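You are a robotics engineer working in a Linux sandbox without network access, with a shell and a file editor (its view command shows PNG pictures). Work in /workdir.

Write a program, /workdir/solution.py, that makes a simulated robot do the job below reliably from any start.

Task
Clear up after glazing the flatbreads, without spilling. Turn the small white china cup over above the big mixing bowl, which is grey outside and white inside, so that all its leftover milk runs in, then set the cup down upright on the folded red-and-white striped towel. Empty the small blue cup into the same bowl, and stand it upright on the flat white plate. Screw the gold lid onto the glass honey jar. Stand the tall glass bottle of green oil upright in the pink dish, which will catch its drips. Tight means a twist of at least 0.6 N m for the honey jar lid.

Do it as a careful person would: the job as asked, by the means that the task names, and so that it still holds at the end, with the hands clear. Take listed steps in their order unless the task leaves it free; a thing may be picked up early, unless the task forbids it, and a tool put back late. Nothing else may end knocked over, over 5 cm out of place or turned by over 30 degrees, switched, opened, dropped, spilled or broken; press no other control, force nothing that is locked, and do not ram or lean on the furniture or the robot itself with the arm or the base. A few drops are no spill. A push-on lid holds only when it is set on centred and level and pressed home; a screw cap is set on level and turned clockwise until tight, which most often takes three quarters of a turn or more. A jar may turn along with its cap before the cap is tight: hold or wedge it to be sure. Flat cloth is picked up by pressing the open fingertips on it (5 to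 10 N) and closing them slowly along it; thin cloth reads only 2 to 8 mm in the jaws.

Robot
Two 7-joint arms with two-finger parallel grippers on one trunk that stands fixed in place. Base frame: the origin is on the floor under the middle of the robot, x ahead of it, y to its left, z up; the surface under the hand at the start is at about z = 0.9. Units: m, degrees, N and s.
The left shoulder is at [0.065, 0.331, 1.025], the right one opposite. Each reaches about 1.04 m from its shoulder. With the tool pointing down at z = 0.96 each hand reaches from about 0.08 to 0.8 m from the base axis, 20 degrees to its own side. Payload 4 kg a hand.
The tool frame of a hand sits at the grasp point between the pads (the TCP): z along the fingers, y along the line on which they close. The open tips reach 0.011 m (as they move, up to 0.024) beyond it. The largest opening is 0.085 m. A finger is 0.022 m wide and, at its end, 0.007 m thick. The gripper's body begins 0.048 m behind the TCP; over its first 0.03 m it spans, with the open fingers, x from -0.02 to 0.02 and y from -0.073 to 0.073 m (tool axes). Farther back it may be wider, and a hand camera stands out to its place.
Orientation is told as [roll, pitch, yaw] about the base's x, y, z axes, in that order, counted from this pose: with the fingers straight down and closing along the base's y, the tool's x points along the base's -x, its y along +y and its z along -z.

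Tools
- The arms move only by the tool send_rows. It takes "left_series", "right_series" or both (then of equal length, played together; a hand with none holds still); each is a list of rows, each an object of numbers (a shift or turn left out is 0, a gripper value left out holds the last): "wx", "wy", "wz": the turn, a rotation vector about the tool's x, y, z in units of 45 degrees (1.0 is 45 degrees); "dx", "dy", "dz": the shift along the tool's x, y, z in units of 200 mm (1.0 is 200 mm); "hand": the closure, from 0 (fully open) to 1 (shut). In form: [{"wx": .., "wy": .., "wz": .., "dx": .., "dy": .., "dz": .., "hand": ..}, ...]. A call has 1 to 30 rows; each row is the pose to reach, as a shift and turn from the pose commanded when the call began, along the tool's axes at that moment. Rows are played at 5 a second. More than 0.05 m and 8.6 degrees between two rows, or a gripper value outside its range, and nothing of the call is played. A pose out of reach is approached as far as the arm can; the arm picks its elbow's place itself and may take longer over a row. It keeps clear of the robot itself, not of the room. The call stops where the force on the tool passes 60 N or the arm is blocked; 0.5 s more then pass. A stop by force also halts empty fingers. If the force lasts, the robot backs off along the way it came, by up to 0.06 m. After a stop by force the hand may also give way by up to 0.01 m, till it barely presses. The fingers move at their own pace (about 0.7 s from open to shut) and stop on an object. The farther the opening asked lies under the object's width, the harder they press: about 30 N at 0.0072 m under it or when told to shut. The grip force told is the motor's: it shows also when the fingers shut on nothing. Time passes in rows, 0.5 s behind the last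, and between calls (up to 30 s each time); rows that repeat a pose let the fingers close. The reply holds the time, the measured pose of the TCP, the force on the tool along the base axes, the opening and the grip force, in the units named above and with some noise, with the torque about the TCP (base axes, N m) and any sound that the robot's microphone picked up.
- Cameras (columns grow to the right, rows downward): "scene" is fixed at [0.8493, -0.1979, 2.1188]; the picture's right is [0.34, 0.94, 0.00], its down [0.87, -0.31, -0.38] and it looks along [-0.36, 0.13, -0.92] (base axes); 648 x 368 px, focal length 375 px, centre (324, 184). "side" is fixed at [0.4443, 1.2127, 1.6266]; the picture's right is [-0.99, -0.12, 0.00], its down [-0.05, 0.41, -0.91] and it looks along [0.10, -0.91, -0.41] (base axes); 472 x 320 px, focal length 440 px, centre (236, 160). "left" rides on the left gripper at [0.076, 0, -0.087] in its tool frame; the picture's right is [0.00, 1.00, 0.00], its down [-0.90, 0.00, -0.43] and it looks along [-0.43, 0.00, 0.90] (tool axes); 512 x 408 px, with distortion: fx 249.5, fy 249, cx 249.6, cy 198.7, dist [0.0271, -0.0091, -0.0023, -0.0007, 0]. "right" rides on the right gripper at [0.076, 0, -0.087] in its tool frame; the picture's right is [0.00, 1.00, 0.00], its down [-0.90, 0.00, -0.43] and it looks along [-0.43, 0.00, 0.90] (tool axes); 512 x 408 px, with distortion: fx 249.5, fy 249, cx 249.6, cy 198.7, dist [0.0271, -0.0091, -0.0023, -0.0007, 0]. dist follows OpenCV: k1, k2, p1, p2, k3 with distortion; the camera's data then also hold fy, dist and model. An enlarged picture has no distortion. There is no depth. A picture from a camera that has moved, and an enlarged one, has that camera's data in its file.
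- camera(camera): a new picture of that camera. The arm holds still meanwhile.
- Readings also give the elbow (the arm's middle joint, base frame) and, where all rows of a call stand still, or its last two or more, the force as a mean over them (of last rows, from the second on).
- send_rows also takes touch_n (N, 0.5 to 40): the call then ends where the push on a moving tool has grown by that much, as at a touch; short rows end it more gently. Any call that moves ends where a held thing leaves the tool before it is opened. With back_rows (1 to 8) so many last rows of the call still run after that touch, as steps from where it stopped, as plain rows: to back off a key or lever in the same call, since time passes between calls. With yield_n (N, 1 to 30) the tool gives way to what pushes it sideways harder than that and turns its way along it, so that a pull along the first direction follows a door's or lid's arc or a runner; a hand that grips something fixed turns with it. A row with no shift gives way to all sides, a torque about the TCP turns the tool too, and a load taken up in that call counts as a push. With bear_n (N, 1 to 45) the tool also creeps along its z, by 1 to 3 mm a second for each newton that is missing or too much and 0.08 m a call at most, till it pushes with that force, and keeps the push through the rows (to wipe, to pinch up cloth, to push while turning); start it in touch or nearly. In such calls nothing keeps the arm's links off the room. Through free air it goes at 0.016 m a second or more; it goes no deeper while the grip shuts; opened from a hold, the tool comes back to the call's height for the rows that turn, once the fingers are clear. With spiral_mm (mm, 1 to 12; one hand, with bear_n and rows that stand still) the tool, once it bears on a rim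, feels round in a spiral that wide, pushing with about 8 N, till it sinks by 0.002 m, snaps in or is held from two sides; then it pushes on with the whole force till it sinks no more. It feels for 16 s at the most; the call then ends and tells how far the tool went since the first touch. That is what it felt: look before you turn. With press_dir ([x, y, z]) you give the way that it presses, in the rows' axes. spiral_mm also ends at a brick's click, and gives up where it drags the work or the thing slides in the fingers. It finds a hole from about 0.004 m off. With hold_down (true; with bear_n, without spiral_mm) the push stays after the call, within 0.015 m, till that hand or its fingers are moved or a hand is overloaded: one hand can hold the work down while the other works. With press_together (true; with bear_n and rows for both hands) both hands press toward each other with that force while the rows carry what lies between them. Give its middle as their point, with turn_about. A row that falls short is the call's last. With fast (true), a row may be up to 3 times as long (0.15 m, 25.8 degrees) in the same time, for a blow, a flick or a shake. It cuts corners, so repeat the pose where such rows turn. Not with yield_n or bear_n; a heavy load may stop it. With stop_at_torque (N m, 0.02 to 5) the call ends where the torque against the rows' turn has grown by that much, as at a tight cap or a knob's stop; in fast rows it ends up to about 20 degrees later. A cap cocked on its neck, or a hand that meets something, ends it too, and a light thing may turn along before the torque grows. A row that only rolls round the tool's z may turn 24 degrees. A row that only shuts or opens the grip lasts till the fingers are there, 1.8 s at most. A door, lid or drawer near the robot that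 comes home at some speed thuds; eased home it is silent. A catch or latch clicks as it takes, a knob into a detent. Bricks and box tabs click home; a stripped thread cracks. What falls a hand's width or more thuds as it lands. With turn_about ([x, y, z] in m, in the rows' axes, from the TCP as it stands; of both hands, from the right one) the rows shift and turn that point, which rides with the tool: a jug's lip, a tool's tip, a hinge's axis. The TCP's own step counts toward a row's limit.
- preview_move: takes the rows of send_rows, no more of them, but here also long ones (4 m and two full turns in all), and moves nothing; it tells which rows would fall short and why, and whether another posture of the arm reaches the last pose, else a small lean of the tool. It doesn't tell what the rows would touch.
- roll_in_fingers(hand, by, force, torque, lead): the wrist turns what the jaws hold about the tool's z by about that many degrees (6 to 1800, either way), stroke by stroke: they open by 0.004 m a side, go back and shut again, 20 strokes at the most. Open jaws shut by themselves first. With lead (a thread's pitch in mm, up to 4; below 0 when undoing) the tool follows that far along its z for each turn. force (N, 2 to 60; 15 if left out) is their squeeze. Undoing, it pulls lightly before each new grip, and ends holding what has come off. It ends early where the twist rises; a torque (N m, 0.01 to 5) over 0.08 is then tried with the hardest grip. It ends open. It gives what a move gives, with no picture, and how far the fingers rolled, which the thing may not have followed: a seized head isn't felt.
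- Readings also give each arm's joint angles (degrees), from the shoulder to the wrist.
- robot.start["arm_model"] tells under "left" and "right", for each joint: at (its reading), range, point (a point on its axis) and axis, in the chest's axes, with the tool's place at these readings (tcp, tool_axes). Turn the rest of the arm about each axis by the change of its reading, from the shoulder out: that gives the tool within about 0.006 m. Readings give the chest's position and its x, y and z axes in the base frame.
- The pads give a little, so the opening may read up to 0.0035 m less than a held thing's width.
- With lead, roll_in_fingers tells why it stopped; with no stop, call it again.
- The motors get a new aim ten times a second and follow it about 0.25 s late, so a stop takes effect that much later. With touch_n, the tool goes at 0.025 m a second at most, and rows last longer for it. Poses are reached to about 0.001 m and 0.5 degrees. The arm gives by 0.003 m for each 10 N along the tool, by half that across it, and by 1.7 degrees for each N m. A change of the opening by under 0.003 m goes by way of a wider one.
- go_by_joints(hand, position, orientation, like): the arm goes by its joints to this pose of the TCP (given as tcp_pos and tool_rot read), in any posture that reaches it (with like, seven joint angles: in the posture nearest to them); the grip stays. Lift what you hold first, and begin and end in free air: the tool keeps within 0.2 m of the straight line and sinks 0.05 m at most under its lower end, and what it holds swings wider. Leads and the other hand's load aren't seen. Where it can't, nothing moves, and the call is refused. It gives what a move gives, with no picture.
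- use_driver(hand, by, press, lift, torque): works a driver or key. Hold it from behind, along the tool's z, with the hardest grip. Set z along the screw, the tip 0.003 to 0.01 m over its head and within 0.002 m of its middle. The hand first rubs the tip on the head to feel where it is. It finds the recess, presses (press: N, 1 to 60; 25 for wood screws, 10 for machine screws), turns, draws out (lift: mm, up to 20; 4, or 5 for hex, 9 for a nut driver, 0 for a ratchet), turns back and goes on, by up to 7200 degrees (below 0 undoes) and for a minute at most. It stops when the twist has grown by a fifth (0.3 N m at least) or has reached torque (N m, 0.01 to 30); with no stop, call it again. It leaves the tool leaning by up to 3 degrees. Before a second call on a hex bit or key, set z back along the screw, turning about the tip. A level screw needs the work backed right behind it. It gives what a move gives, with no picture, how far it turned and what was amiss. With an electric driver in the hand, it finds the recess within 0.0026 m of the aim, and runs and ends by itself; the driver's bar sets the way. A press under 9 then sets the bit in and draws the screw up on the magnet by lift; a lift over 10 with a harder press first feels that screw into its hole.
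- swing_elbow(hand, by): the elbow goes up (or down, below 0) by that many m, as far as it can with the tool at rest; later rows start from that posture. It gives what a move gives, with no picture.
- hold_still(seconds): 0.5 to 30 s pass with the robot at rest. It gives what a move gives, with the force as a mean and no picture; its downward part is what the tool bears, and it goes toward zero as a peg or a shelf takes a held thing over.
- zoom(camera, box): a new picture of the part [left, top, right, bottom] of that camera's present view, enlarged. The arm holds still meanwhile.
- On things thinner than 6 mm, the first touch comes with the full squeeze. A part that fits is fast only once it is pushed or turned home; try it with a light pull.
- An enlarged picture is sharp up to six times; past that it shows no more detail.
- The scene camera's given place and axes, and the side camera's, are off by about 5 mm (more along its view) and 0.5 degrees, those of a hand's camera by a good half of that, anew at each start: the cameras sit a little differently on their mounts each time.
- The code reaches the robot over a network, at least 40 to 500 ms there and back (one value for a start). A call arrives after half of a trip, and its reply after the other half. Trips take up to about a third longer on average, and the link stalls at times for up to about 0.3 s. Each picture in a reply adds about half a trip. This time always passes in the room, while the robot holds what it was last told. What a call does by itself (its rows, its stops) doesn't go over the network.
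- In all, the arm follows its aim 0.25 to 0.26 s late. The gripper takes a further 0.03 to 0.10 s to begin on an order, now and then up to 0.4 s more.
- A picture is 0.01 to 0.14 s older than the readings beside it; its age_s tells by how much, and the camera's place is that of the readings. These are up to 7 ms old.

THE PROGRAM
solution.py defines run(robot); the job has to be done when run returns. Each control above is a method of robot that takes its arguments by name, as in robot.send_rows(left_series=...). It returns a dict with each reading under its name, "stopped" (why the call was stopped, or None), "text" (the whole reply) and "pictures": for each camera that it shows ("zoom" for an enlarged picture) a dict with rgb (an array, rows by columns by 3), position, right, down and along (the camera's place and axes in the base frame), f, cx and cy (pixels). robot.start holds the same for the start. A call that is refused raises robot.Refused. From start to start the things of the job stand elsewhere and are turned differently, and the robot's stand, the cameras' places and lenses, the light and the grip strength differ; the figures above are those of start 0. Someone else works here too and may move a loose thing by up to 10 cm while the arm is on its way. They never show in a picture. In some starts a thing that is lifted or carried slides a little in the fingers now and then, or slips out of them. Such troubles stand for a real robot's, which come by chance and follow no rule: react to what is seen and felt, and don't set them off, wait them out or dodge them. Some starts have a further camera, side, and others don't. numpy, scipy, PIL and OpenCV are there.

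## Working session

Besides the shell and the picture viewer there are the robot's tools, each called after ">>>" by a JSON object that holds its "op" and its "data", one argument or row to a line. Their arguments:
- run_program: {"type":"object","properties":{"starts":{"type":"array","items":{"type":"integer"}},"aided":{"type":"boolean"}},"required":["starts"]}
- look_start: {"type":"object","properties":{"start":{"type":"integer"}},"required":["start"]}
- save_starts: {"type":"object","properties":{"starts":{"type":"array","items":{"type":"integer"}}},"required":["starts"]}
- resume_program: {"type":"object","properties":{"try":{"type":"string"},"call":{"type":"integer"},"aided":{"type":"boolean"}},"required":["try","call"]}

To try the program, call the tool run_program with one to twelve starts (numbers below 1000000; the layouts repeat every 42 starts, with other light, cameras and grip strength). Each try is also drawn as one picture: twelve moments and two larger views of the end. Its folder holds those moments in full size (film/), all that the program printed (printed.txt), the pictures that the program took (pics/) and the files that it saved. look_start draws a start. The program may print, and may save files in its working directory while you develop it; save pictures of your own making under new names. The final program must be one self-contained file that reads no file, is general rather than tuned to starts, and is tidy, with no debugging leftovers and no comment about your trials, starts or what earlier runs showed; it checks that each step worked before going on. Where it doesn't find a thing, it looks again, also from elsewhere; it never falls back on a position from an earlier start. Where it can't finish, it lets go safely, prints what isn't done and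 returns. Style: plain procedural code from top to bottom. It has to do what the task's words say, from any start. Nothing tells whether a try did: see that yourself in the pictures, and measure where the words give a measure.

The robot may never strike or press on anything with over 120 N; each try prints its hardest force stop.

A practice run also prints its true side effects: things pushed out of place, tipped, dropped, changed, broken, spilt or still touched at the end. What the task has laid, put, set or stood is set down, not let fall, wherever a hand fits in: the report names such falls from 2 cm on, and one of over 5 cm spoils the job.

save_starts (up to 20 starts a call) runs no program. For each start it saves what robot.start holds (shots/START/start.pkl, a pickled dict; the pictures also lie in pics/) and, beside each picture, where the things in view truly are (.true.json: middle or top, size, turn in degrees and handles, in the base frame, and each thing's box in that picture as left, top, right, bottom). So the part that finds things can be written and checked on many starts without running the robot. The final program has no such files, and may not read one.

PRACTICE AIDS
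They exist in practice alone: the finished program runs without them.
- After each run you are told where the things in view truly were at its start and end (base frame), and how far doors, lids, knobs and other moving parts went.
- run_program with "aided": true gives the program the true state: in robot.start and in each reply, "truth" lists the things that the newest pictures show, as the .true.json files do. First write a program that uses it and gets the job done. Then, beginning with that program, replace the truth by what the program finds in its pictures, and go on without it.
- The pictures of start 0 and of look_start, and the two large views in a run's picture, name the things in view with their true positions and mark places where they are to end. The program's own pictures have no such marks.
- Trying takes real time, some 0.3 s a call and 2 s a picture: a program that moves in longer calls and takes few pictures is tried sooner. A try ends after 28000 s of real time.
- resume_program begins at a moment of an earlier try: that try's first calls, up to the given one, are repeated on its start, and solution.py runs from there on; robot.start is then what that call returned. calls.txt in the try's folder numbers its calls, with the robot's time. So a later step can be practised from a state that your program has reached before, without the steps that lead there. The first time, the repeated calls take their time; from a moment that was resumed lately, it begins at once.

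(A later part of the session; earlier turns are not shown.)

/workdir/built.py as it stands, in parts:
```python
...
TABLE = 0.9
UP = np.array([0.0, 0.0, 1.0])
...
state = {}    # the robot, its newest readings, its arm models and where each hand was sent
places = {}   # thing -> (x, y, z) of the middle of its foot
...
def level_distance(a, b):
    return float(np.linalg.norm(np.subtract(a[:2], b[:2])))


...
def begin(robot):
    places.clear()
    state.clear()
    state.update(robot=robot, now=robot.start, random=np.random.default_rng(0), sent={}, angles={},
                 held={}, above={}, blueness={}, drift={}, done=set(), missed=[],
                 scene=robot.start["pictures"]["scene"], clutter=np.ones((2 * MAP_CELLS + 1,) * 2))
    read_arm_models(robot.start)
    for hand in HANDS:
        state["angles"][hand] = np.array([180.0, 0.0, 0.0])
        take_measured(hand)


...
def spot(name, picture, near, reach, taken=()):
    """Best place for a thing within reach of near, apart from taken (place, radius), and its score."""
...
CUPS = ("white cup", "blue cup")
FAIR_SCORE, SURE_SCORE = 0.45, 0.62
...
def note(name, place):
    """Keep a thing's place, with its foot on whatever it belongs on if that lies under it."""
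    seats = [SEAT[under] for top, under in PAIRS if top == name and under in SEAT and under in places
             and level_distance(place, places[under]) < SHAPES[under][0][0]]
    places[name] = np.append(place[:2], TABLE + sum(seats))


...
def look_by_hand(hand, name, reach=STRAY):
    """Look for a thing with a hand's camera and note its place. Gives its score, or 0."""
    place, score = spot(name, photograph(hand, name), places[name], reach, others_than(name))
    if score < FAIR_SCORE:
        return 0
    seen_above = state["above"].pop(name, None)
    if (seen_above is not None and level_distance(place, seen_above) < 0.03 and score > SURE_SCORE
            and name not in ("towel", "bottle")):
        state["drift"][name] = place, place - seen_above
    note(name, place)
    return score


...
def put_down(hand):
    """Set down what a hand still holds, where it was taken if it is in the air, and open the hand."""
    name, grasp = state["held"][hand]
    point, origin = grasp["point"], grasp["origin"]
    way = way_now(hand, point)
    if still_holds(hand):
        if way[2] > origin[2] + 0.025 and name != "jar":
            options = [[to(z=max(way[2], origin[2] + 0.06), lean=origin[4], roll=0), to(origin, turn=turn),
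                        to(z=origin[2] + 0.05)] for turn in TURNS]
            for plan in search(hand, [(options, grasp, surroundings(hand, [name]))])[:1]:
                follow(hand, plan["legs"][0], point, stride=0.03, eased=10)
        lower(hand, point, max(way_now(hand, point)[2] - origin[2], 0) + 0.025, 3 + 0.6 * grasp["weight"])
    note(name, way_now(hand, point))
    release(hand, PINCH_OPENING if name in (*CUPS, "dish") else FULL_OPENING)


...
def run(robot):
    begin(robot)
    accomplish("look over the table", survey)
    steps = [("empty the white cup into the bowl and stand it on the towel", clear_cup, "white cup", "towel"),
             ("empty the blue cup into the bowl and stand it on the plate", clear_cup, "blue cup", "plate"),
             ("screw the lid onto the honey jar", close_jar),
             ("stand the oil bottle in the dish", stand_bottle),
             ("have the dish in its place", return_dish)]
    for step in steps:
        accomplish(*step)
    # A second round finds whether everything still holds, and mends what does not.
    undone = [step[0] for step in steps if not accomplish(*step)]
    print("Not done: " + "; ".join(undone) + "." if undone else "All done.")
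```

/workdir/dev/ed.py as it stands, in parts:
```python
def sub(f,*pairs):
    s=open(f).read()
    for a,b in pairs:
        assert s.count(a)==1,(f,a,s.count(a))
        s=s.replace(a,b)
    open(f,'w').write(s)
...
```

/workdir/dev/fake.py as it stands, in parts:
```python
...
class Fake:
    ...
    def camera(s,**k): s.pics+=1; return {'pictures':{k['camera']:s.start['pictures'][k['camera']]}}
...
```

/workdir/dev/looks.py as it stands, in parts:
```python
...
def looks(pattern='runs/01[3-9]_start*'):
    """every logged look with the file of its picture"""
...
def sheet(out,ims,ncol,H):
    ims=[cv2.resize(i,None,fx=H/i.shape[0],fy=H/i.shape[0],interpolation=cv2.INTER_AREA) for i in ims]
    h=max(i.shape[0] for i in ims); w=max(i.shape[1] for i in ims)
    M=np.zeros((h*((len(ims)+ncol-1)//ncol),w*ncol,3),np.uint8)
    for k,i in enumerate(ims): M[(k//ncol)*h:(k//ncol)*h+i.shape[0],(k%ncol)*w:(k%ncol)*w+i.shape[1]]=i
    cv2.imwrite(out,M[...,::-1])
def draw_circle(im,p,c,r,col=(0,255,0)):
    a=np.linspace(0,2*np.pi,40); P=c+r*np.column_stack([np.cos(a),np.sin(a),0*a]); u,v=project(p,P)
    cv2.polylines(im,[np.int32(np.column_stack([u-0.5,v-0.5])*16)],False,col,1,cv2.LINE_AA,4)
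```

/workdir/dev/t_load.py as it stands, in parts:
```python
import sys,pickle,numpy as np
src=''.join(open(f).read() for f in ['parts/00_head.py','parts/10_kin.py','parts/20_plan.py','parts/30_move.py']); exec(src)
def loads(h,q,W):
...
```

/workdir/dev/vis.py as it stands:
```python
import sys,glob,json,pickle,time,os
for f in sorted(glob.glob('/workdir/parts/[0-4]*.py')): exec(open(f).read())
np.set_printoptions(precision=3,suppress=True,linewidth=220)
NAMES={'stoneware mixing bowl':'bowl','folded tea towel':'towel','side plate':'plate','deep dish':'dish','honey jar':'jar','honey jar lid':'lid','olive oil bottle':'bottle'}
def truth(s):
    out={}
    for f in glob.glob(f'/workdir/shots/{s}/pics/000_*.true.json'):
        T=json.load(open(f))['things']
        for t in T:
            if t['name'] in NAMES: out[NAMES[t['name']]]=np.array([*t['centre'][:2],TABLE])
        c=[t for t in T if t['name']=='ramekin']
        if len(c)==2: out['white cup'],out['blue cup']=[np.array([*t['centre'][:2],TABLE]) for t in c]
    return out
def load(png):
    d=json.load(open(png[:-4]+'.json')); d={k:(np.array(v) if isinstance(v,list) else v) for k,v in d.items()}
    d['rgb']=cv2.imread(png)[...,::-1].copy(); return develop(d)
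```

View /workdir/v/ends.png

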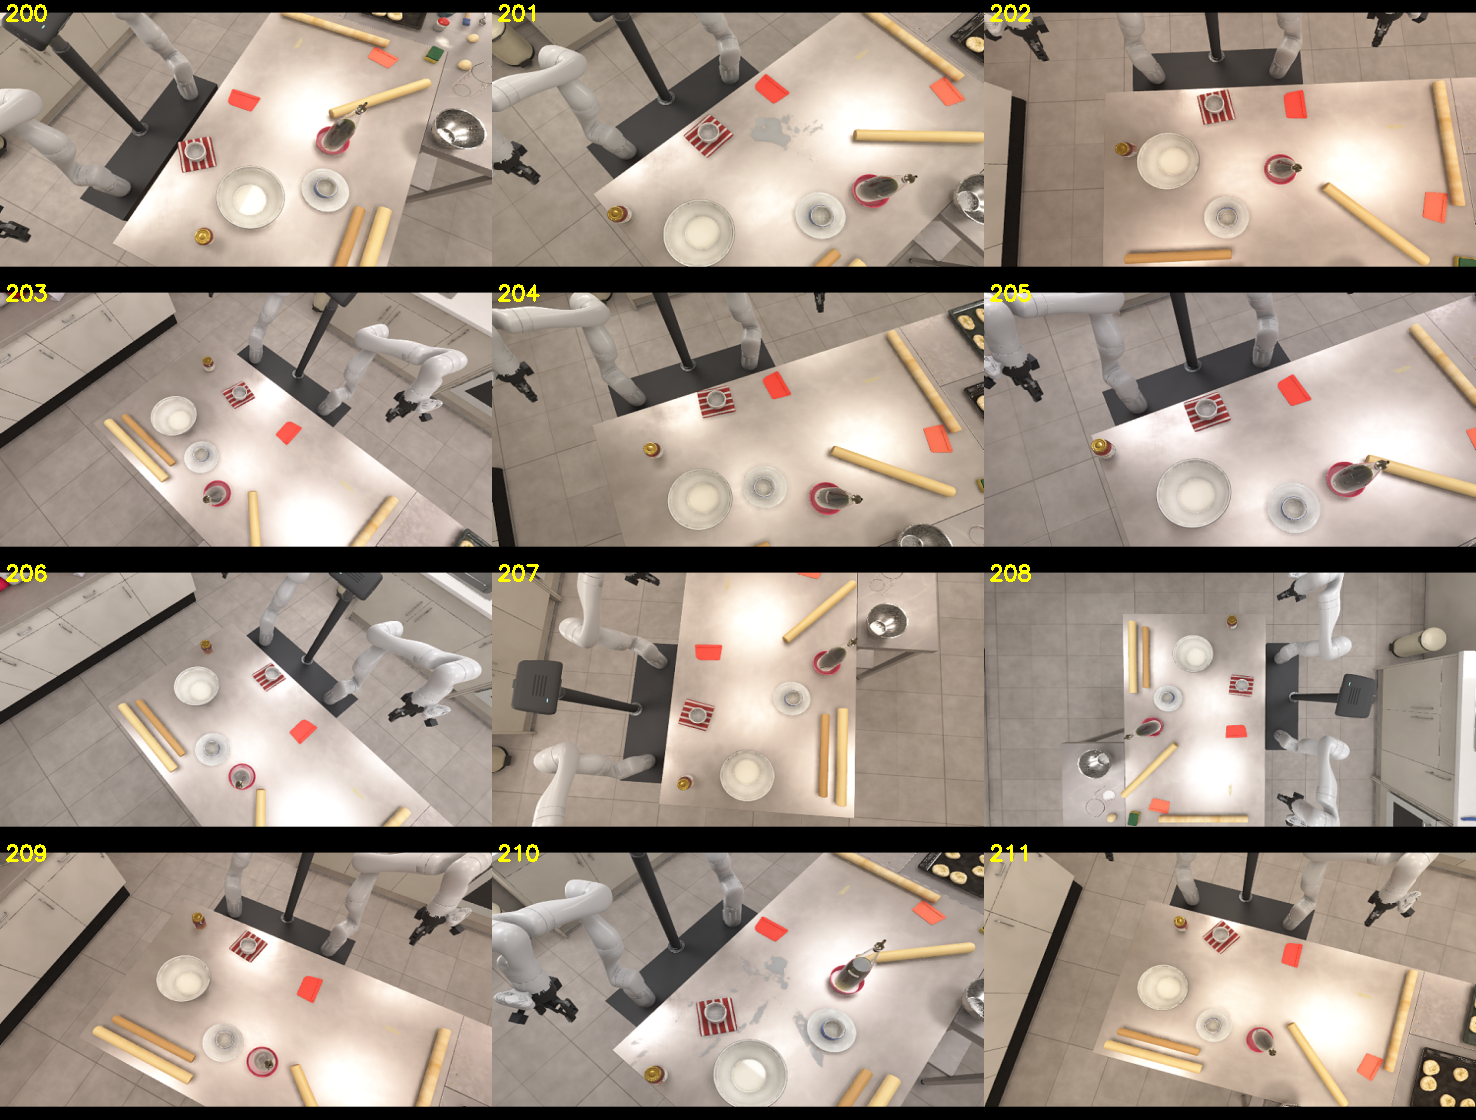

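```bash
cd /workdir; cat > /tmp/b211.py <<'EOF'
exec(open('/workdir/dev/looks.py').read())
state.update(done=set())
ims=[]
for f in ('188_left','205_left'):
    p=load(f'runs/031_start211/pics/{f}.png'); im=p['rgb'].copy()
    true=np.array([0.68,0.369,TABLE])
    pl,sc=spot('bottle',p,true,0.13); print(f,p['position'],p['along'],pl,sc,(pl-true)*1000)
    for c,col in((true,(0,255,0)),(pl,(255,0,0))):
        draw_circle(im,p,c+0.351*UP,0.016,col); draw_circle(im,p,c+0.198*UP,0.035,col)
    ims.append(im)
sheet('v/b211.png',ims,2,560)
EOF
python3 /tmp/b211.py; ls runs/031_start211/pics | sed -n '/18[0-9]_/p' | grep png | tr '\n' ' '; grep -h "carry_bottle\|grip/set" runs/02[23]*/log.txt | grep "grip/set" | awk '{for(i=1;i<=NF;i++) if($i=="w") w=$(i+1); if(w>0.02&&w<0.04) print w}' | sort | uniq -c | tr '\n' ' '; grep -h "look spot bottle left\|look spot bottle right" runs/02[23]*/log.txt | cut -c1-90
```

```text
188_left [0.48  0.299 1.39 ] [ 0.816  0.298 -0.495] [0.66  0.364 0.9  ] 0.48683477108209694 [-20.281  -5.006   0.   ]
205_left [0.474 0.408 1.39 ] [ 0.857 -0.149 -0.493] [0.694 0.368 0.9  ] 0.7242213185801074 [13.837 -1.286  0.   ]
183_zoom.png 184_zoom.png 188_left.png       2 0.029       1 0.0292       1 0.0293       1 0.0294       2 0.0296       1 0.0297       6 0.0298       6 0.0299       1 0.03       2 0.0301       1 0.0302    look spot bottle left 172 err [-5.   5.4] score 0.75 off 8
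   look spot bottle left 167 err [-0.6 -0.1] score 0.61 off 3
   look spot bottle left 172 err [ 6.4 -3.9] score 0.92 off 1
   look spot bottle left 181 err [ 1.3 -4.3] score 0.82 off 6
   look spot bottle left 160 err [ 2.4 -5.7] score 0.77 off 5
   look spot bottle left 172 err [ 3.5 -0.8] score 0.83 off 9
   look spot bottle left 165 err [ 2.  -8.7] score 0.78 off 2
   look spot bottle left 156 err [-6.8 -1.4] score 0.78 off 6
   look spot bottle left 182 err [ 1.4 -1.5] score 0.83 off 3
   look spot bottle left 152 err [ 0.7 -1.5] score 0.74 off 9
   look spot bottle left 158 err [-1.4 -2.1] score 0.93 off 2
   look spot bottle left 182 err [ 8.4 -4.5] score 0.80 off 9
   look spot bottle left 162 err [-1.  -0.4] score 0.88 off 0
   look spot bottle left 172 err [-7.3 -1.5] score 0.79 off 8
   look spot bottle left 158 err [-3.1 -2.4] score 0.79 off 3
   look spot bottle left 158 err [ 4.5 -2.2] score 0.81 off 3
   look spot bottle left 170 err [0.9 0. ] score 0.79 off 3
   look spot bottle left 178 err [ 1.3 -3.2] score 0.80 off 2
   look spot bottle left 168 err [ 1.9 -3. ] score 0.92 off 4
   look spot bottle left 153 err [-3.2  4.5] score 0.75 off 9
   look spot bottle left 170 err [-0.1 -1.5] score 0.78 off 1
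   look spot bottle left 155 err [0.8 0.9] score 0.75 off 6
   look spot bottle left 156 err [ 2.6 -1.8] score 0.74 off 7
   look spot bottle left 161 err [-4.4  2. ] score 0.92 off 4
```

View /workdir/v/b211.png

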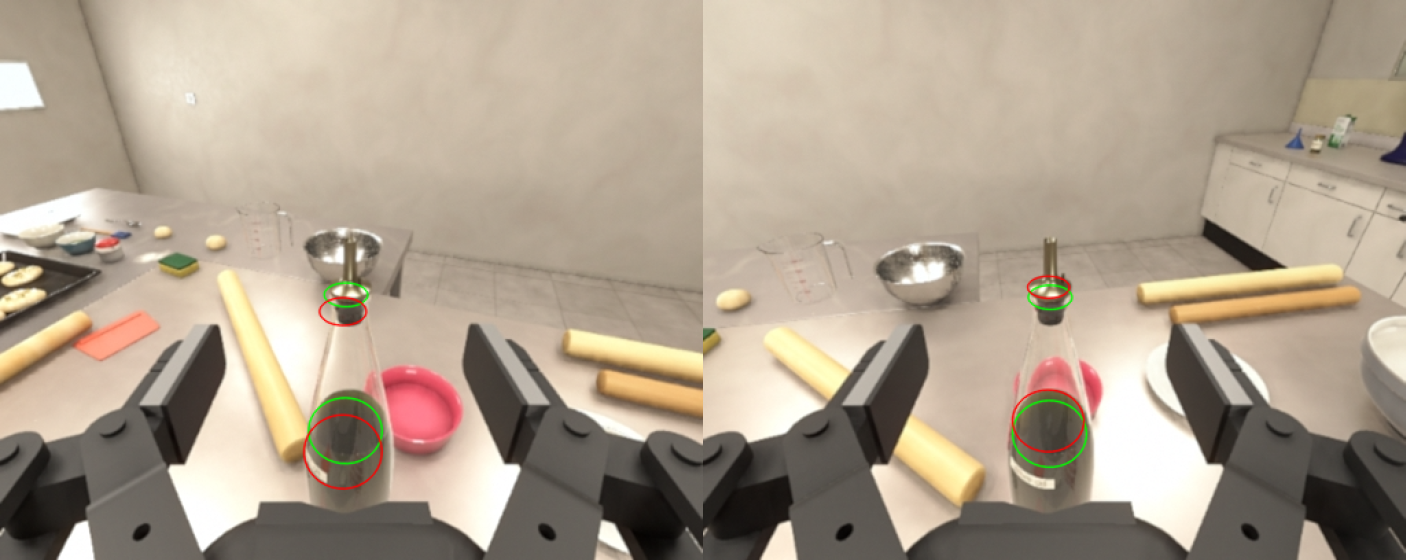

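```bash
cd /workdir; python3 - <<'EOF'
exec(open('/workdir/dev/ed.py').read())
sub('parts/45_find.py',
('''    if score < FAIR_SCORE:
        return 0
    seen_above = state["above"].pop(name, None)
''','''    if score < FAIR_SCORE:
        return 0
    if name == "bottle" and score < SURE_SCORE and level_distance(place, places[name]) < 0.03:
        return score   # its shiny top blurs the distance, so a weak match only confirms its place
    seen_above = state["above"].pop(name, None)
'''))
sub('parts/30_move.py',('done=set(), missed=[],','done=set(), missed=[], fallen=set(),'))
sub('parts/50_job.py',
('''3 + 0.6 * grasp["weight"])
    note(name,''','''3 + 0.6 * grasp["weight"])
    elif name in CUPS and name not in state["done"]:
        state["fallen"].add(name)
    note(name,'''),
('''    print("Not done: " + "; ".join(undone) + "." if undone else "All done.")''',
'''    print("Not done: " + "; ".join(undone) + "." if undone else "All steps are done.")
    for cup in sorted(state["fallen"]):
        print(f"The {cup} fell before it was emptied, so milk may have been spilt.")'''))
EOF
sed -i 's/\^All done/^All steps/' dev/all.sh; ./build.sh plain; awk 'length>120' solution.py; tail -n 62 solution.py; export OMP_NUM_THREADS=1; (python3 dev/fuzz.py built.py 18 100 > /tmp/a.txt & python3 dev/fuzz.py built.py 25 100 > /tmp/b.txt; wait); cat /tmp/a.txt /tmp/b.txt | cut -c1-160; rm -rf parts_v5; cp -r parts parts_v5
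```

```text
        if way[2] > origin[2] + 0.025 and name != "jar":
            options = [[to(z=max(way[2], origin[2] + 0.06), lean=origin[4], roll=0), to(origin, turn=turn),
                        to(z=origin[2] + 0.05)] for turn in TURNS]
            for plan in search(hand, [(options, grasp, surroundings(hand, [name]))])[:1]:
                follow(hand, plan["legs"][0], point, stride=0.03, eased=10)
        lower(hand, point, max(way_now(hand, point)[2] - origin[2], 0) + 0.025, 3 + 0.6 * grasp["weight"])
    elif name in CUPS and name not in state["done"]:
        state["fallen"].add(name)
    note(name, way_now(hand, point))
    release(hand, PINCH_OPENING if name in (*CUPS, "dish") else FULL_OPENING)


def back_off(hand):
    """Let go safely and draw the fingers straight back."""
    take_measured(hand)
    if hand in state["held"]:
        put_down(hand)
    if not is_parked(hand):
        shift(hand, -0.085 * measured_pose(hand)[1][:, 2], stride=0.02)
    set_fingers(hand, FULL_OPENING)


def attempt(words, step, *things):
    """Carry out a step, and tell if it did not come off. True if it did."""
    try:
        step(*things)
        return True
    except Trouble as trouble:
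        print(f"Trying to {words}: {trouble}.")
        return False


def accomplish(words, step, *things):
    """Try a step several times, each time ending with both arms out of the way. True if it came off."""
    for _ in range(5):
        state["entered"] = []
        done = attempt(words, step, *things)
        if not done:
            state["missed"] += state["entered"]
            for hand in level_hand_first():
                attempt("let go", back_off, hand)
        attempt("take the arms away", park_both)
        if done:
            return True
    return False


def run(robot):
    begin(robot)
    accomplish("look over the table", survey)
    steps = [("empty the white cup into the bowl and stand it on the towel", clear_cup, "white cup", "towel"),
             ("empty the blue cup into the bowl and stand it on the plate", clear_cup, "blue cup", "plate"),
             ("screw the lid onto the honey jar", close_jar),
             ("stand the oil bottle in the dish", stand_bottle),
             ("have the dish in its place", return_dish)]
    for step in steps:
        accomplish(*step)
    # A second round finds whether everything still holds, and mends what does not.
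    undone = [step[0] for step in steps if not accomplish(*step)]
    print("Not done: " + "; ".join(undone) + "." if undone else "All steps are done.")
    for cup in sorted(state["fallen"]):
        print(f"The {cup} fell before it was emptied, so milk may have been spilt.")
start 18 ('bottle', np.int64(46), np.int64(66))
The lid took a twist of 0.90 N m.
All steps are done.
   cpu 25 calls 122 held [] slip-white cup
start 25 ('lid', np.int64(54), np.int64(54))
The lid took a twist of 0.90 N m.
All steps are done.
   cpu 18 calls 107 held [] move-bottle slip-blue cup
```

>>> {"op": "run_program", "data": {
  "starts": [212,213,214,215,216,217,218,219,220,221,222,223]
}}

```text
start 212: the program ran to its end; ended at 327 s after 175 calls; force stops 0; side effects: none; picture: runs/033_start212/film.png
truly, at the start (base frame, m): ramekin middle [0.413, 0.133, 0.923], turned 8.0 degrees; stoneware mixing bowl middle [0.574, -0.184, 0.962], turned -4.0 degrees; folded tea towel middle [0.309, -0.066, 0.908], turned -172.0 degrees; ramekin middle [0.501, 0.312, 0.923], turned -127.0 degrees; side plate middle [0.876, 0.017, 0.91], turned -10.0 degrees; honey jar middle [0.291, -0.462, 0.948], turned 118.0 degrees; olive oil bottle middle [0.656, 0.36, 1.096], turned -77.0 degrees; deep dish middle [0.813, 0.307, 0.92], turned 97.0 degrees; honey jar lid middle [0.28, -0.218, 0.907], turned 180.0 degrees; red dough scraper middle [0.347, 0.348, 0.903], turned -177.0 degrees
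truly, at the end (base frame, m): ramekin middle [0.314, -0.066, 0.94], turned -65.0 degrees; stoneware mixing bowl middle [0.574, -0.184, 0.962], turned -4.0 degrees; folded tea towel middle [0.309, -0.066, 0.908], turned -172.0 degrees; ramekin middle [0.866, 0.019, 0.929], turned -108.0 degrees; side plate middle [0.876, 0.017, 0.91], turned -10.0 degrees; honey jar middle [0.292, -0.462, 0.948], turned 89.0 degrees; olive oil bottle middle [0.802, 0.309, 1.101], turned -75.0 degrees; deep dish middle [0.813, 0.307, 0.92], turned 97.0 degrees; honey jar lid middle [0.292, -0.462, 0.993], turned -127.0 degrees
The lid took a twist of 0.75 N m.
All steps are done.

start 213: the program ran to its end; ended at 424 s after 183 calls; force stops 0; side effects: none; picture: runs/033_start213/film.png
truly, at the start (base frame, m): ramekin middle [0.261, 0.217, 0.923], turned -129.0 degrees; stoneware mixing bowl middle [0.55, -0.258, 0.962], turned -18.0 degrees; folded tea towel middle [0.314, 0.035, 0.908], turned -177.0 degrees; ramekin middle [0.496, 0.149, 0.923], turned 118.0 degrees; side plate middle [0.858, 0.063, 0.91], turned -88.0 degrees; honey jar middle [0.283, -0.356, 0.948], turned -166.0 degrees; olive oil bottle middle [0.457, 0.276, 1.096], turned -177.0 degrees; deep dish middle [0.804, 0.32, 0.92], turned 79.0 degrees; honey jar lid middle [0.235, -0.2, 0.907], turned 180.0 degrees
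truly, at the end (base frame, m): ramekin middle [0.319, 0.038, 0.94], turned -166.0 degrees; stoneware mixing bowl middle [0.55, -0.258, 0.962], turned -18.0 degrees; folded tea towel middle [0.314, 0.035, 0.908], turned -177.0 degrees; ramekin middle [0.858, 0.054, 0.929], turned 107.0 degrees; side plate middle [0.858, 0.063, 0.91], turned -88.0 degrees; honey jar middle [0.287, -0.357, 0.948], turned 146.0 degrees; olive oil bottle middle [0.803, 0.318, 1.101], turned -160.0 degrees; deep dish middle [0.804, 0.32, 0.92], turned 79.0 degrees; honey jar lid middle [0.287, -0.357, 0.993], turned 149.0 degrees
The lid took a twist of 0.80 N m.
All steps are done.

start 214: the program ran to its end; ended at 408 s after 183 calls; force stops 0; side effects: none; picture: runs/033_start214/film.png
truly, at the start (base frame, m): ramekin middle [0.281, 0.215, 0.923], turned 12.0 degrees; stoneware mixing bowl middle [0.54, -0.043, 0.962], turned 175.0 degrees; folded tea towel middle [0.277, -0.035, 0.908], turned -89.0 degrees; ramekin middle [0.531, 0.355, 0.923], turned -114.0 degrees; side plate middle [0.837, 0.046, 0.91], turned 171.0 degrees; honey jar middle [0.417, -0.307, 0.948], turned 130.0 degrees; olive oil bottle middle [0.625, 0.206, 1.096], turned 68.0 degrees; deep dish middle [0.879, 0.27, 0.92], turned 173.0 degrees; honey jar lid middle [0.247, -0.2, 0.907], turned -180.0 degrees; red dough scraper middle [0.314, 0.366, 0.903], turned -177.0 degrees
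truly, at the end (base frame, m): ramekin middle [0.275, -0.051, 0.94], turned 24.0 degrees; stoneware mixing bowl middle [0.54, -0.043, 0.962], turned 175.0 degrees; folded tea towel middle [0.277, -0.035, 0.908], turned -89.0 degrees; ramekin middle [0.834, 0.043, 0.929], turned -93.0 degrees; side plate middle [0.837, 0.046, 0.91], turned 171.0 degrees; honey jar middle [0.422, -0.31, 0.948], turned 95.0 degrees; olive oil bottle middle [0.86, 0.269, 1.101], turned 98.0 degrees; deep dish middle [0.879, 0.27, 0.92], turned 173.0 degrees
The lid took a twist of 0.79 N m.
All steps are done.

start 215: the program ran to its end; ended at 341 s after 178 calls; force stops 0; side effects: none; picture: runs/033_start215/film.png
truly, at the start (base frame, m): ramekin middle [0.276, 0.221, 0.923], turned -116.0 degrees; stoneware mixing bowl middle [0.696, -0.121, 0.962], turned 177.0 degrees; folded tea towel middle [0.336, 0.024, 0.908], turned 177.0 degrees; ramekin middle [0.528, 0.216, 0.923], turned -146.0 degrees; side plate middle [0.82, 0.167, 0.91], turned -180.0 degrees; honey jar middle [0.446, -0.375, 0.948], turned -6.0 degrees; olive oil bottle middle [0.536, 0.384, 1.096], turned 135.0 degrees; deep dish middle [0.747, 0.382, 0.92], turned 97.0 degrees; honey jar lid middle [0.28, -0.143, 0.907], turned -180.0 degrees; red dough scraper middle [0.347, 0.423, 0.903], turned -177.0 degrees
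truly, at the end (base frame, m): ramekin middle [0.342, 0.021, 0.94], turned -117.0 degrees; stoneware mixing bowl middle [0.696, -0.121, 0.962], turned 178.0 degrees; folded tea towel middle [0.336, 0.024, 0.908], turned 178.0 degrees; ramekin middle [0.821, 0.163, 0.929], turned -107.0 degrees; side plate middle [0.82, 0.167, 0.91], turned 180.0 degrees; honey jar middle [0.447, -0.375, 0.948], turned -36.0 degrees; olive oil bottle middle [0.738, 0.381, 1.101], turned 120.0 degrees; deep dish middle [0.747, 0.382, 0.92], turned 96.0 degrees
The lid took a twist of 0.84 N m.
All steps are done.

start 216: the program ran to its end; ended at 365 s after 186 calls; force stops 0; side effects: none; picture: runs/033_start216/film.png
truly, at the start (base frame, m): ramekin middle [0.323, 0.294, 0.923], turned -136.0 degrees; stoneware mixing bowl middle [0.728, -0.044, 0.962], turned 88.0 degrees; folded tea towel middle [0.378, 0.096, 0.908], turned 82.0 degrees; ramekin middle [0.566, 0.231, 0.923], turned -46.0 degrees; side plate middle [0.764, 0.226, 0.91], turned -104.0 degrees; honey jar middle [0.31, -0.262, 0.948], turned -84.0 degrees; olive oil bottle middle [0.639, 0.459, 1.096], turned 140.0 degrees; deep dish middle [0.902, 0.451, 0.92], turned -178.0 degrees; honey jar lid middle [0.28, -0.092, 0.907], turned -180.0 degrees
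truly, at the end (base frame, m): ramekin middle [0.38, 0.105, 0.94], turned -99.0 degrees; stoneware mixing bowl middle [0.728, -0.044, 0.962], turned 89.0 degrees; folded tea towel middle [0.378, 0.096, 0.908], turned 82.0 degrees; ramekin middle [0.764, 0.227, 0.929], turned 39.0 degrees; side plate middle [0.764, 0.226, 0.91], turned -104.0 degrees; honey jar middle [0.31, -0.261, 0.948], turned -143.0 degrees; olive oil bottle middle [0.903, 0.449, 1.101], turned 170.0 degrees; deep dish middle [0.902, 0.451, 0.92], turned -178.0 degrees; red dough scraper middle [0.347, 0.474, 0.903], turned -177.0 degrees
truly, parts that move: fifth steel cupboard door turns from 0 (shut) to 100 (open) degrees: 0 at the start, 0 to 0 on the way, 0 at the end
The lid took a twist of 0.76 N m.
All steps are done.

start 217: the program ran to its end; ended at 351 s after 183 calls; force stops 0; side effects: none; picture: runs/033_start217/film.png
truly, at the start (base frame, m): ramekin middle [0.335, 0.294, 0.923], turned -179.0 degrees; stoneware mixing bowl middle [0.633, -0.172, 0.962], turned 59.0 degrees; folded tea towel middle [0.291, 0.06, 0.908], turned -156.0 degrees; ramekin middle [0.522, 0.236, 0.923], turned -157.0 degrees; side plate middle [0.757, 0.149, 0.91], turned -9.0 degrees; honey jar middle [0.389, -0.319, 0.948], turned -91.0 degrees; olive oil bottle middle [0.634, 0.387, 1.096], turned 129.0 degrees; deep dish middle [0.875, 0.365, 0.92], turned 2.0 degrees; honey jar lid middle [0.243, -0.15, 0.907], turned -180.0 degrees
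truly, at the end (base frame, m): ramekin middle [0.301, 0.068, 0.94], turned 110.0 degrees; stoneware mixing bowl middle [0.633, -0.172, 0.962], turned 59.0 degrees; folded tea towel middle [0.291, 0.06, 0.908], turned -156.0 degrees; ramekin middle [0.757, 0.148, 0.929], turned -78.0 degrees; side plate middle [0.757, 0.149, 0.91], turned -9.0 degrees; honey jar middle [0.39, -0.32, 0.948], turned -130.0 degrees; olive oil bottle middle [0.885, 0.363, 1.101], turned 85.0 degrees; deep dish middle [0.875, 0.365, 0.92], turned 2.0 degrees; red dough scraper middle [0.31, 0.416, 0.903], turned -177.0 degrees
truly, parts that move: fifth steel cupboard door turns from 0 (shut) to 100 (open) degrees: 0 at the start, 0 to 0 on the way, 0 at the end
The lid took a twist of 0.80 N m.
All steps are done.

start 218: the program ran to its end; ended at 542 s after 238 calls; force stops 0; side effects: none; picture: runs/033_start218/film.png
truly, at the start (base frame, m): ramekin middle [0.263, 0.135, 0.923], turned 45.0 degrees; stoneware mixing bowl middle [0.73, -0.395, 0.962], turned -175.0 degrees; folded tea towel middle [0.498, -0.077, 0.908], turned 80.0 degrees; ramekin middle [0.498, 0.127, 0.923], turned -177.0 degrees; side plate middle [0.884, 0.01, 0.91], turned 180.0 degrees; honey jar middle [0.452, -0.47, 0.948], turned -170.0 degrees; olive oil bottle middle [0.771, 0.252, 1.096], turned 146.0 degrees; deep dish middle [0.982, 0.204, 0.92], turned -6.0 degrees; honey jar lid middle [0.344, -0.3, 0.907], turned 180.0 degrees; red dough scraper middle [0.411, 0.266, 0.903], turned -177.0 degrees
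truly, at the end (base frame, m): ramekin middle [0.504, -0.061, 0.94], turned 75.0 degrees; stoneware mixing bowl middle [0.73, -0.395, 0.962], turned -175.0 degrees; folded tea towel middle [0.498, -0.077, 0.908], turned 80.0 degrees; ramekin middle [0.89, 0.011, 0.929], turned 172.0 degrees; side plate middle [0.884, 0.01, 0.91], turned 180.0 degrees; honey jar middle [0.454, -0.473, 0.948], turned 157.0 degrees; olive oil bottle middle [0.987, 0.199, 1.101], turned 133.0 degrees; deep dish middle [0.981, 0.202, 0.92], turned -2.0 degrees; honey jar lid middle [0.454, -0.473, 0.993], turned -174.0 degrees
The lid took a twist of 0.71 N m.
All steps are done.

start 219: the program ran to its end; ended at 399 s after 192 calls; force stops 0; side effects: none; picture: runs/033_start219/film.png
truly, at the start (base frame, m): ramekin middle [0.443, 0.222, 0.923], turned -37.0 degrees; stoneware mixing bowl middle [0.776, -0.263, 0.962], turned -6.0 degrees; folded tea towel middle [0.378, 0.007, 0.908], turned 86.0 degrees; ramekin middle [0.566, 0.083, 0.923], turned 42.0 degrees; side plate middle [0.781, 0.117, 0.91], turned 87.0 degrees; honey jar middle [0.417, -0.152, 0.948], turned 154.0 degrees; olive oil bottle middle [0.625, 0.409, 1.096], turned -130.0 degrees; deep dish middle [0.886, 0.347, 0.92], turned 178.0 degrees; honey jar lid middle [0.316, -0.15, 0.907], turned -180.0 degrees
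truly, at the end (base frame, m): ramekin middle [0.381, -0.01, 0.94], turned -15.0 degrees; stoneware mixing bowl middle [0.776, -0.263, 0.962], turned -6.0 degrees; folded tea towel middle [0.378, 0.007, 0.908], turned 86.0 degrees; ramekin middle [0.775, 0.114, 0.929], turned 57.0 degrees; side plate middle [0.781, 0.117, 0.91], turned 87.0 degrees; honey jar middle [0.417, -0.152, 0.948], turned 120.0 degrees; olive oil bottle middle [0.886, 0.333, 1.101], turned -100.0 degrees; deep dish middle [0.886, 0.347, 0.92], turned 177.0 degrees
The lid took a twist of 0.84 N m.
All steps are done.

start 220: the program ran to its end; ended at 332 s after 179 calls; force stops 0; side effects: none; picture: runs/033_start220/film.png
truly, at the start (base frame, m): ramekin middle [0.351, 0.24, 0.923], turned 61.0 degrees; stoneware mixing bowl middle [0.769, -0.188, 0.962], turned 8.0 degrees; folded tea towel middle [0.426, 0.027, 0.908], turned -5.0 degrees; ramekin middle [0.649, 0.229, 0.923], turned -87.0 degrees; side plate middle [0.87, 0.13, 0.91], turned -180.0 degrees; honey jar middle [0.55, -0.328, 0.948], turned -163.0 degrees; olive oil bottle middle [0.589, 0.5, 1.096], turned -19.0 degrees; deep dish middle [0.911, 0.347, 0.92], turned 13.0 degrees; honey jar lid middle [0.33, -0.18, 0.907], turned -180.0 degrees
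truly, at the end (base frame, m): ramekin middle [0.429, 0.031, 0.94], turned 81.0 degrees; stoneware mixing bowl middle [0.769, -0.188, 0.962], turned 8.0 degrees; folded tea towel middle [0.426, 0.027, 0.908], turned -5.0 degrees; ramekin middle [0.876, 0.122, 0.929], turned -42.0 degrees; side plate middle [0.87, 0.13, 0.91], turned -180.0 degrees; honey jar middle [0.552, -0.328, 0.948], turned 167.0 degrees; olive oil bottle middle [0.912, 0.343, 1.101], turned -12.0 degrees; deep dish middle [0.911, 0.347, 0.92], turned 13.0 degrees
The lid took a twist of 0.82 N m.
All steps are done.

start 221: the program ran to its end; ended at 552 s after 240 calls; force stops 0; side effects: none; picture: runs/033_start221/film.png
truly, at the start (base frame, m): ramekin middle [0.25, 0.293, 0.923], turned 16.0 degrees; stoneware mixing bowl middle [0.767, -0.227, 0.962], turned 150.0 degrees; folded tea towel middle [0.29, -0.012, 0.908], turned 128.0 degrees; ramekin middle [0.685, 0.164, 0.923], turned -141.0 degrees; side plate middle [0.873, 0.11, 0.91], turned 180.0 degrees; honey jar middle [0.297, -0.336, 0.948], turned 169.0 degrees; olive oil bottle middle [0.604, 0.335, 1.096], turned 25.0 degrees; deep dish middle [1.016, 0.328, 0.92], turned -1.0 degrees; honey jar lid middle [0.333, -0.2, 0.907], turned 180.0 degrees; red dough scraper middle [0.4, 0.366, 0.903], turned -177.0 degrees
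truly, at the end (base frame, m): ramekin middle [0.283, -0.011, 0.94], turned 76.0 degrees; stoneware mixing bowl middle [0.767, -0.227, 0.962], turned 150.0 degrees; folded tea towel middle [0.29, -0.012, 0.908], turned 128.0 degrees; ramekin middle [0.872, 0.105, 0.929], turned -130.0 degrees; side plate middle [0.873, 0.11, 0.91], turned 180.0 degrees; honey jar middle [0.301, -0.336, 0.948], turned 120.0 degrees; olive oil bottle middle [1.019, 0.322, 1.101], turned -64.0 degrees; deep dish middle [1.019, 0.325, 0.92], turned 3.0 degrees; honey jar lid middle [0.301, -0.336, 0.993], turned -156.0 degrees
The lid took a twist of 0.81 N m.
Trying to stand the oil bottle in the dish: the bottle has slid down to its cap.
All steps are done.

start 222: the program ran to its end; ended at 499 s after 207 calls; force stops 0; side effects: none; picture: runs/033_start222/film.png
truly, at the start (base frame, m): ramekin middle [0.323, 0.292, 0.923], turned -72.0 degrees; stoneware mixing bowl middle [0.586, -0.175, 0.962], turned 93.0 degrees; folded tea towel middle [0.277, 0.059, 0.908], turned 175.0 degrees; ramekin middle [0.515, 0.206, 0.923], turned -141.0 degrees; side plate middle [0.872, 0.057, 0.91], turned -104.0 degrees; honey jar middle [0.391, -0.127, 0.948], turned 169.0 degrees; olive oil bottle middle [0.471, 0.388, 1.096], turned -5.0 degrees; deep dish middle [0.9, 0.311, 0.92], turned 180.0 degrees; honey jar lid middle [0.258, -0.15, 0.907], turned -180.0 degrees; red dough scraper middle [0.325, 0.416, 0.903], turned -177.0 degrees
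truly, at the end (base frame, m): ramekin middle [0.28, 0.065, 0.94], turned -126.0 degrees; stoneware mixing bowl middle [0.586, -0.175, 0.962], turned 93.0 degrees; folded tea towel middle [0.277, 0.059, 0.908], turned 175.0 degrees; ramekin middle [0.871, 0.058, 0.929], turned -155.0 degrees; side plate middle [0.872, 0.057, 0.91], turned -104.0 degrees; honey jar middle [0.392, -0.124, 0.948], turned -131.0 degrees; olive oil bottle middle [0.904, 0.304, 1.101], turned 40.0 degrees; deep dish middle [0.9, 0.311, 0.92], turned 180.0 degrees
Trying to screw the lid onto the honey jar: the jar has slipped out.
The lid took a twist of 0.79 N m.
All steps are done.

start 223: the program ran to its end; ended at 428 s after 220 calls; force stops 0; side effects: none; picture: runs/033_start223/film.png
truly, at the start (base frame, m): ramekin middle [0.324, 0.202, 0.923], turned -154.0 degrees; stoneware mixing bowl middle [0.574, -0.203, 0.962], turned -90.0 degrees; folded tea towel middle [0.277, -0.043, 0.908], turned -174.0 degrees; ramekin middle [0.532, 0.417, 0.923], turned -64.0 degrees; side plate middle [0.852, -0.05, 0.91], turned -31.0 degrees; honey jar middle [0.309, -0.381, 0.948], turned 98.0 degrees; olive oil bottle middle [0.657, 0.366, 1.096], turned -170.0 degrees; deep dish middle [0.934, 0.2, 0.92], turned 37.0 degrees; honey jar lid middle [0.24, -0.2, 0.907], turned 180.0 degrees; red dough scraper middle [0.307, 0.366, 0.903], turned -177.0 degrees
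truly, at the end (base frame, m): ramekin middle [0.279, -0.032, 0.94], turned -118.0 degrees; stoneware mixing bowl middle [0.574, -0.203, 0.962], turned -90.0 degrees; folded tea towel middle [0.277, -0.043, 0.908], turned -174.0 degrees; ramekin middle [0.851, -0.056, 0.929], turned -59.0 degrees; side plate middle [0.852, -0.05, 0.91], turned -31.0 degrees; honey jar middle [0.308, -0.383, 0.948], turned 70.0 degrees; olive oil bottle middle [0.933, 0.203, 1.101], turned -137.0 degrees; deep dish middle [0.931, 0.202, 0.92], turned 48.0 degrees; honey jar lid middle [0.308, -0.383, 0.993], turned -167.0 degrees
truly, parts that move: fifth steel cupboard door turns from 0 (shut) to 100 (open) degrees: 0 at the start, 0 to 0 on the way, 0 at the end
Trying to empty the white cup into the bowl and stand it on the towel: the left hand fell short (stopped in row 10 (left hand): the held thing left the tool; the commanded pose is now the measured one).
The lid took a twist of 0.78 N m.
All steps are done.
The white cup fell before it was emptied, so milk may have been spilt.
```

```bash
cd /workdir; python3 - <<'EOF'
import cv2,numpy as np,glob
ims=[]
for s in range(212,224):
    f=sorted(glob.glob(f'/workdir/runs/033_start{s}/film/*'))
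    t=cv2.resize(cv2.imread(f[-1]),(492,280),interpolation=cv2.INTER_AREA)
    cv2.putText(t,str(s),(5,20),0,0.7,(0,255,255),2); ims.append(t)
cv2.imwrite('/workdir/v/ends.png',np.vstack([np.hstack(ims[i:i+3]) for i in range(0,12,3)]))
EOF
sed -n '98,172p' runs/033_start222/calls.txt | tr '\n' ';'; cp solution.py /tmp/final_033.py
```

```text
98 232.9 s go_by_joints;99 233.4 s camera;100 235.0 s send_rows;101 235.5 s camera;102 236.3 s camera;103 236.9 s zoom;104 241.8 s send_rows;105 242.3 s camera;106 242.9 s zoom;107 245.7 s send_rows;108 248.9 s send_rows;109 250.3 s hold_still;110 252.4 s send_rows;111 255.4 s send_rows;112 257.6 s send_rows;113 258.1 s camera;114 259.7 s send_rows;115 260.2 s camera;116 261.0 s camera;117 261.7 s zoom;118 266.1 s send_rows;119 267.9 s send_rows;120 269.4 s hold_still;121 270.5 s send_rows;122 272.7 s send_rows;123 277.9 s send_rows;124 280.1 s send_rows;125 285.7 s send_rows;126 286.9 s send_rows;127 288.9 s send_rows;128 292.7 s send_rows;129 297.2 s send_rows;130 298.4 s send_rows;131 300.9 s send_rows;132 302.8 s send_rows;133 304.0 s send_rows;134 310.1 s go_by_joints;135 310.5 s zoom;136 311.8 s zoom;137 316.5 s go_by_joints;138 317.0 s camera;139 319.0 s send_rows;140 321.3 s send_rows;141 323.4 s send_rows;142 327.6 s send_rows;143 329.6 s send_rows;144 335.2 s send_rows;145 336.4 s send_rows;146 338.4 s send_rows;147 343.4 s send_rows;148 348.5 s go_by_joints;149 353.1 s go_by_joints;150 355.1 s go_by_joints;151 356.2 s send_rows;152 358.2 s send_rows;153 364.1 s send_rows;154 366.2 s send_rows;155 368.2 s send_rows;156 369.3 s send_rows;157 370.8 s hold_still;158 372.1 s send_rows;159 373.5 s hold_still;160 374.7 s send_rows;161 376.2 s hold_still;162 377.4 s send_rows;163 378.8 s hold_still;164 380.0 s send_rows;165 381.4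 s hold_still;166 382.8 s send_rows;167 386.4 s send_rows;168 394.4 s go_by_joints;169 399.3 s go_by_joints;170 402.7 s send_rows;171 404.8 s send_rows;172 406.5 s send_rows;
```

View /workdir/v/ends.png

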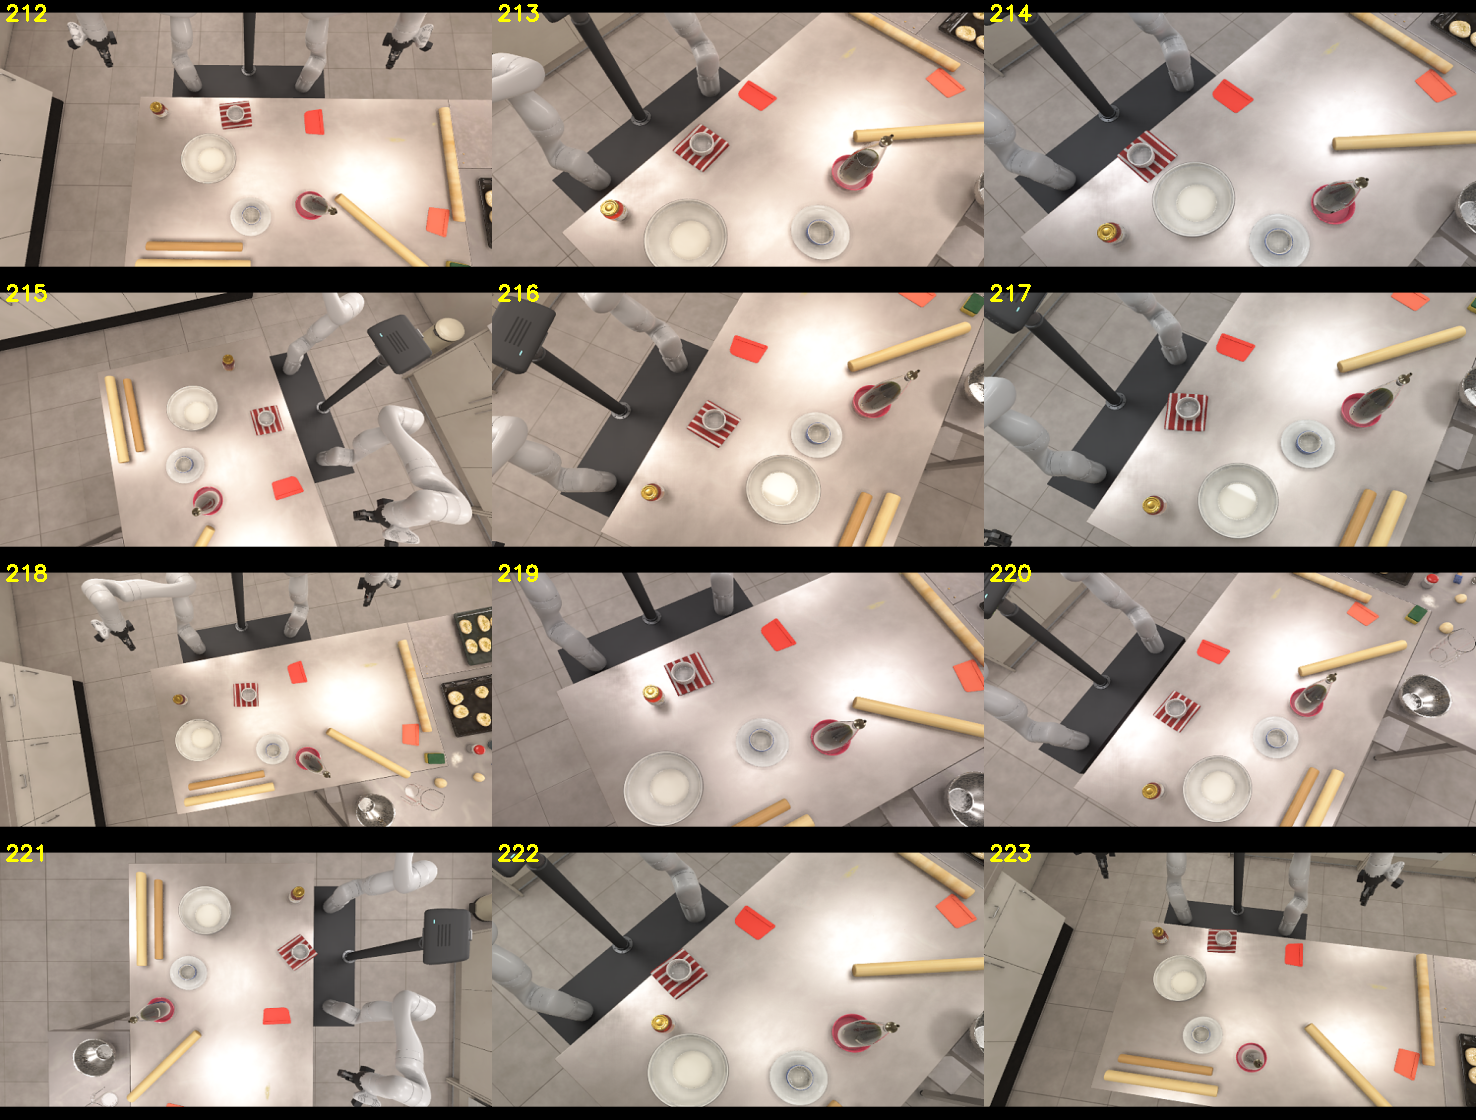

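View /workdir/runs/033_start222/film.png

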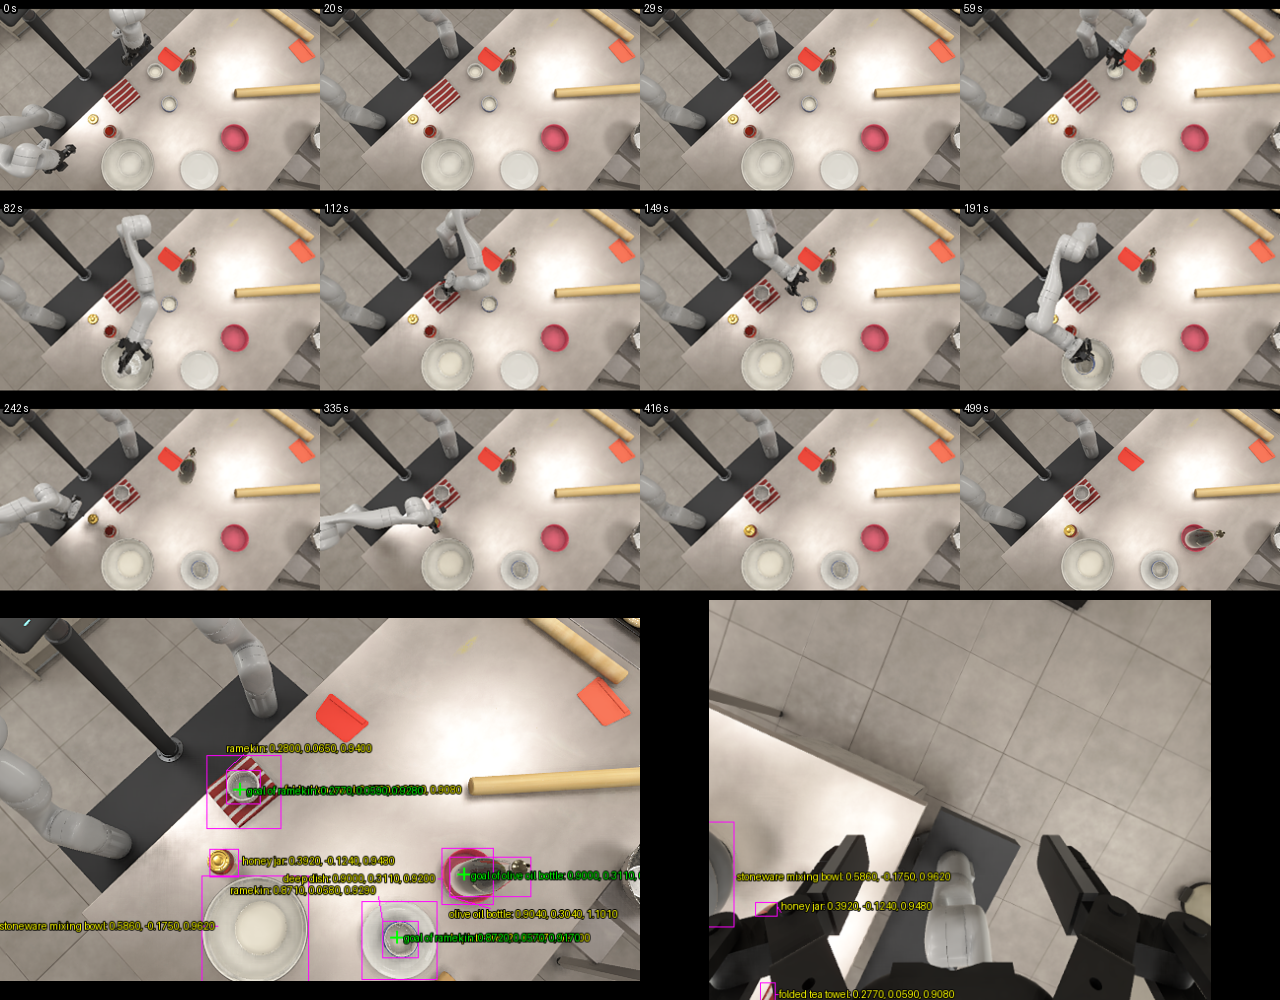

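```bash
cd /workdir; cat > solution.py <<'EOF'
def run(robot):
    s=robot.start
    print({k:s[k] for k in ('time','right_tcp_pos','right_tool_rot','right_gripper_width','right_contact_force','right_ft_torque')})
    r=robot.camera(camera='right')
    print([t for t in r.get('truth',()) if 'jar' in t['name']])
EOF
```

```text
(no output)
```

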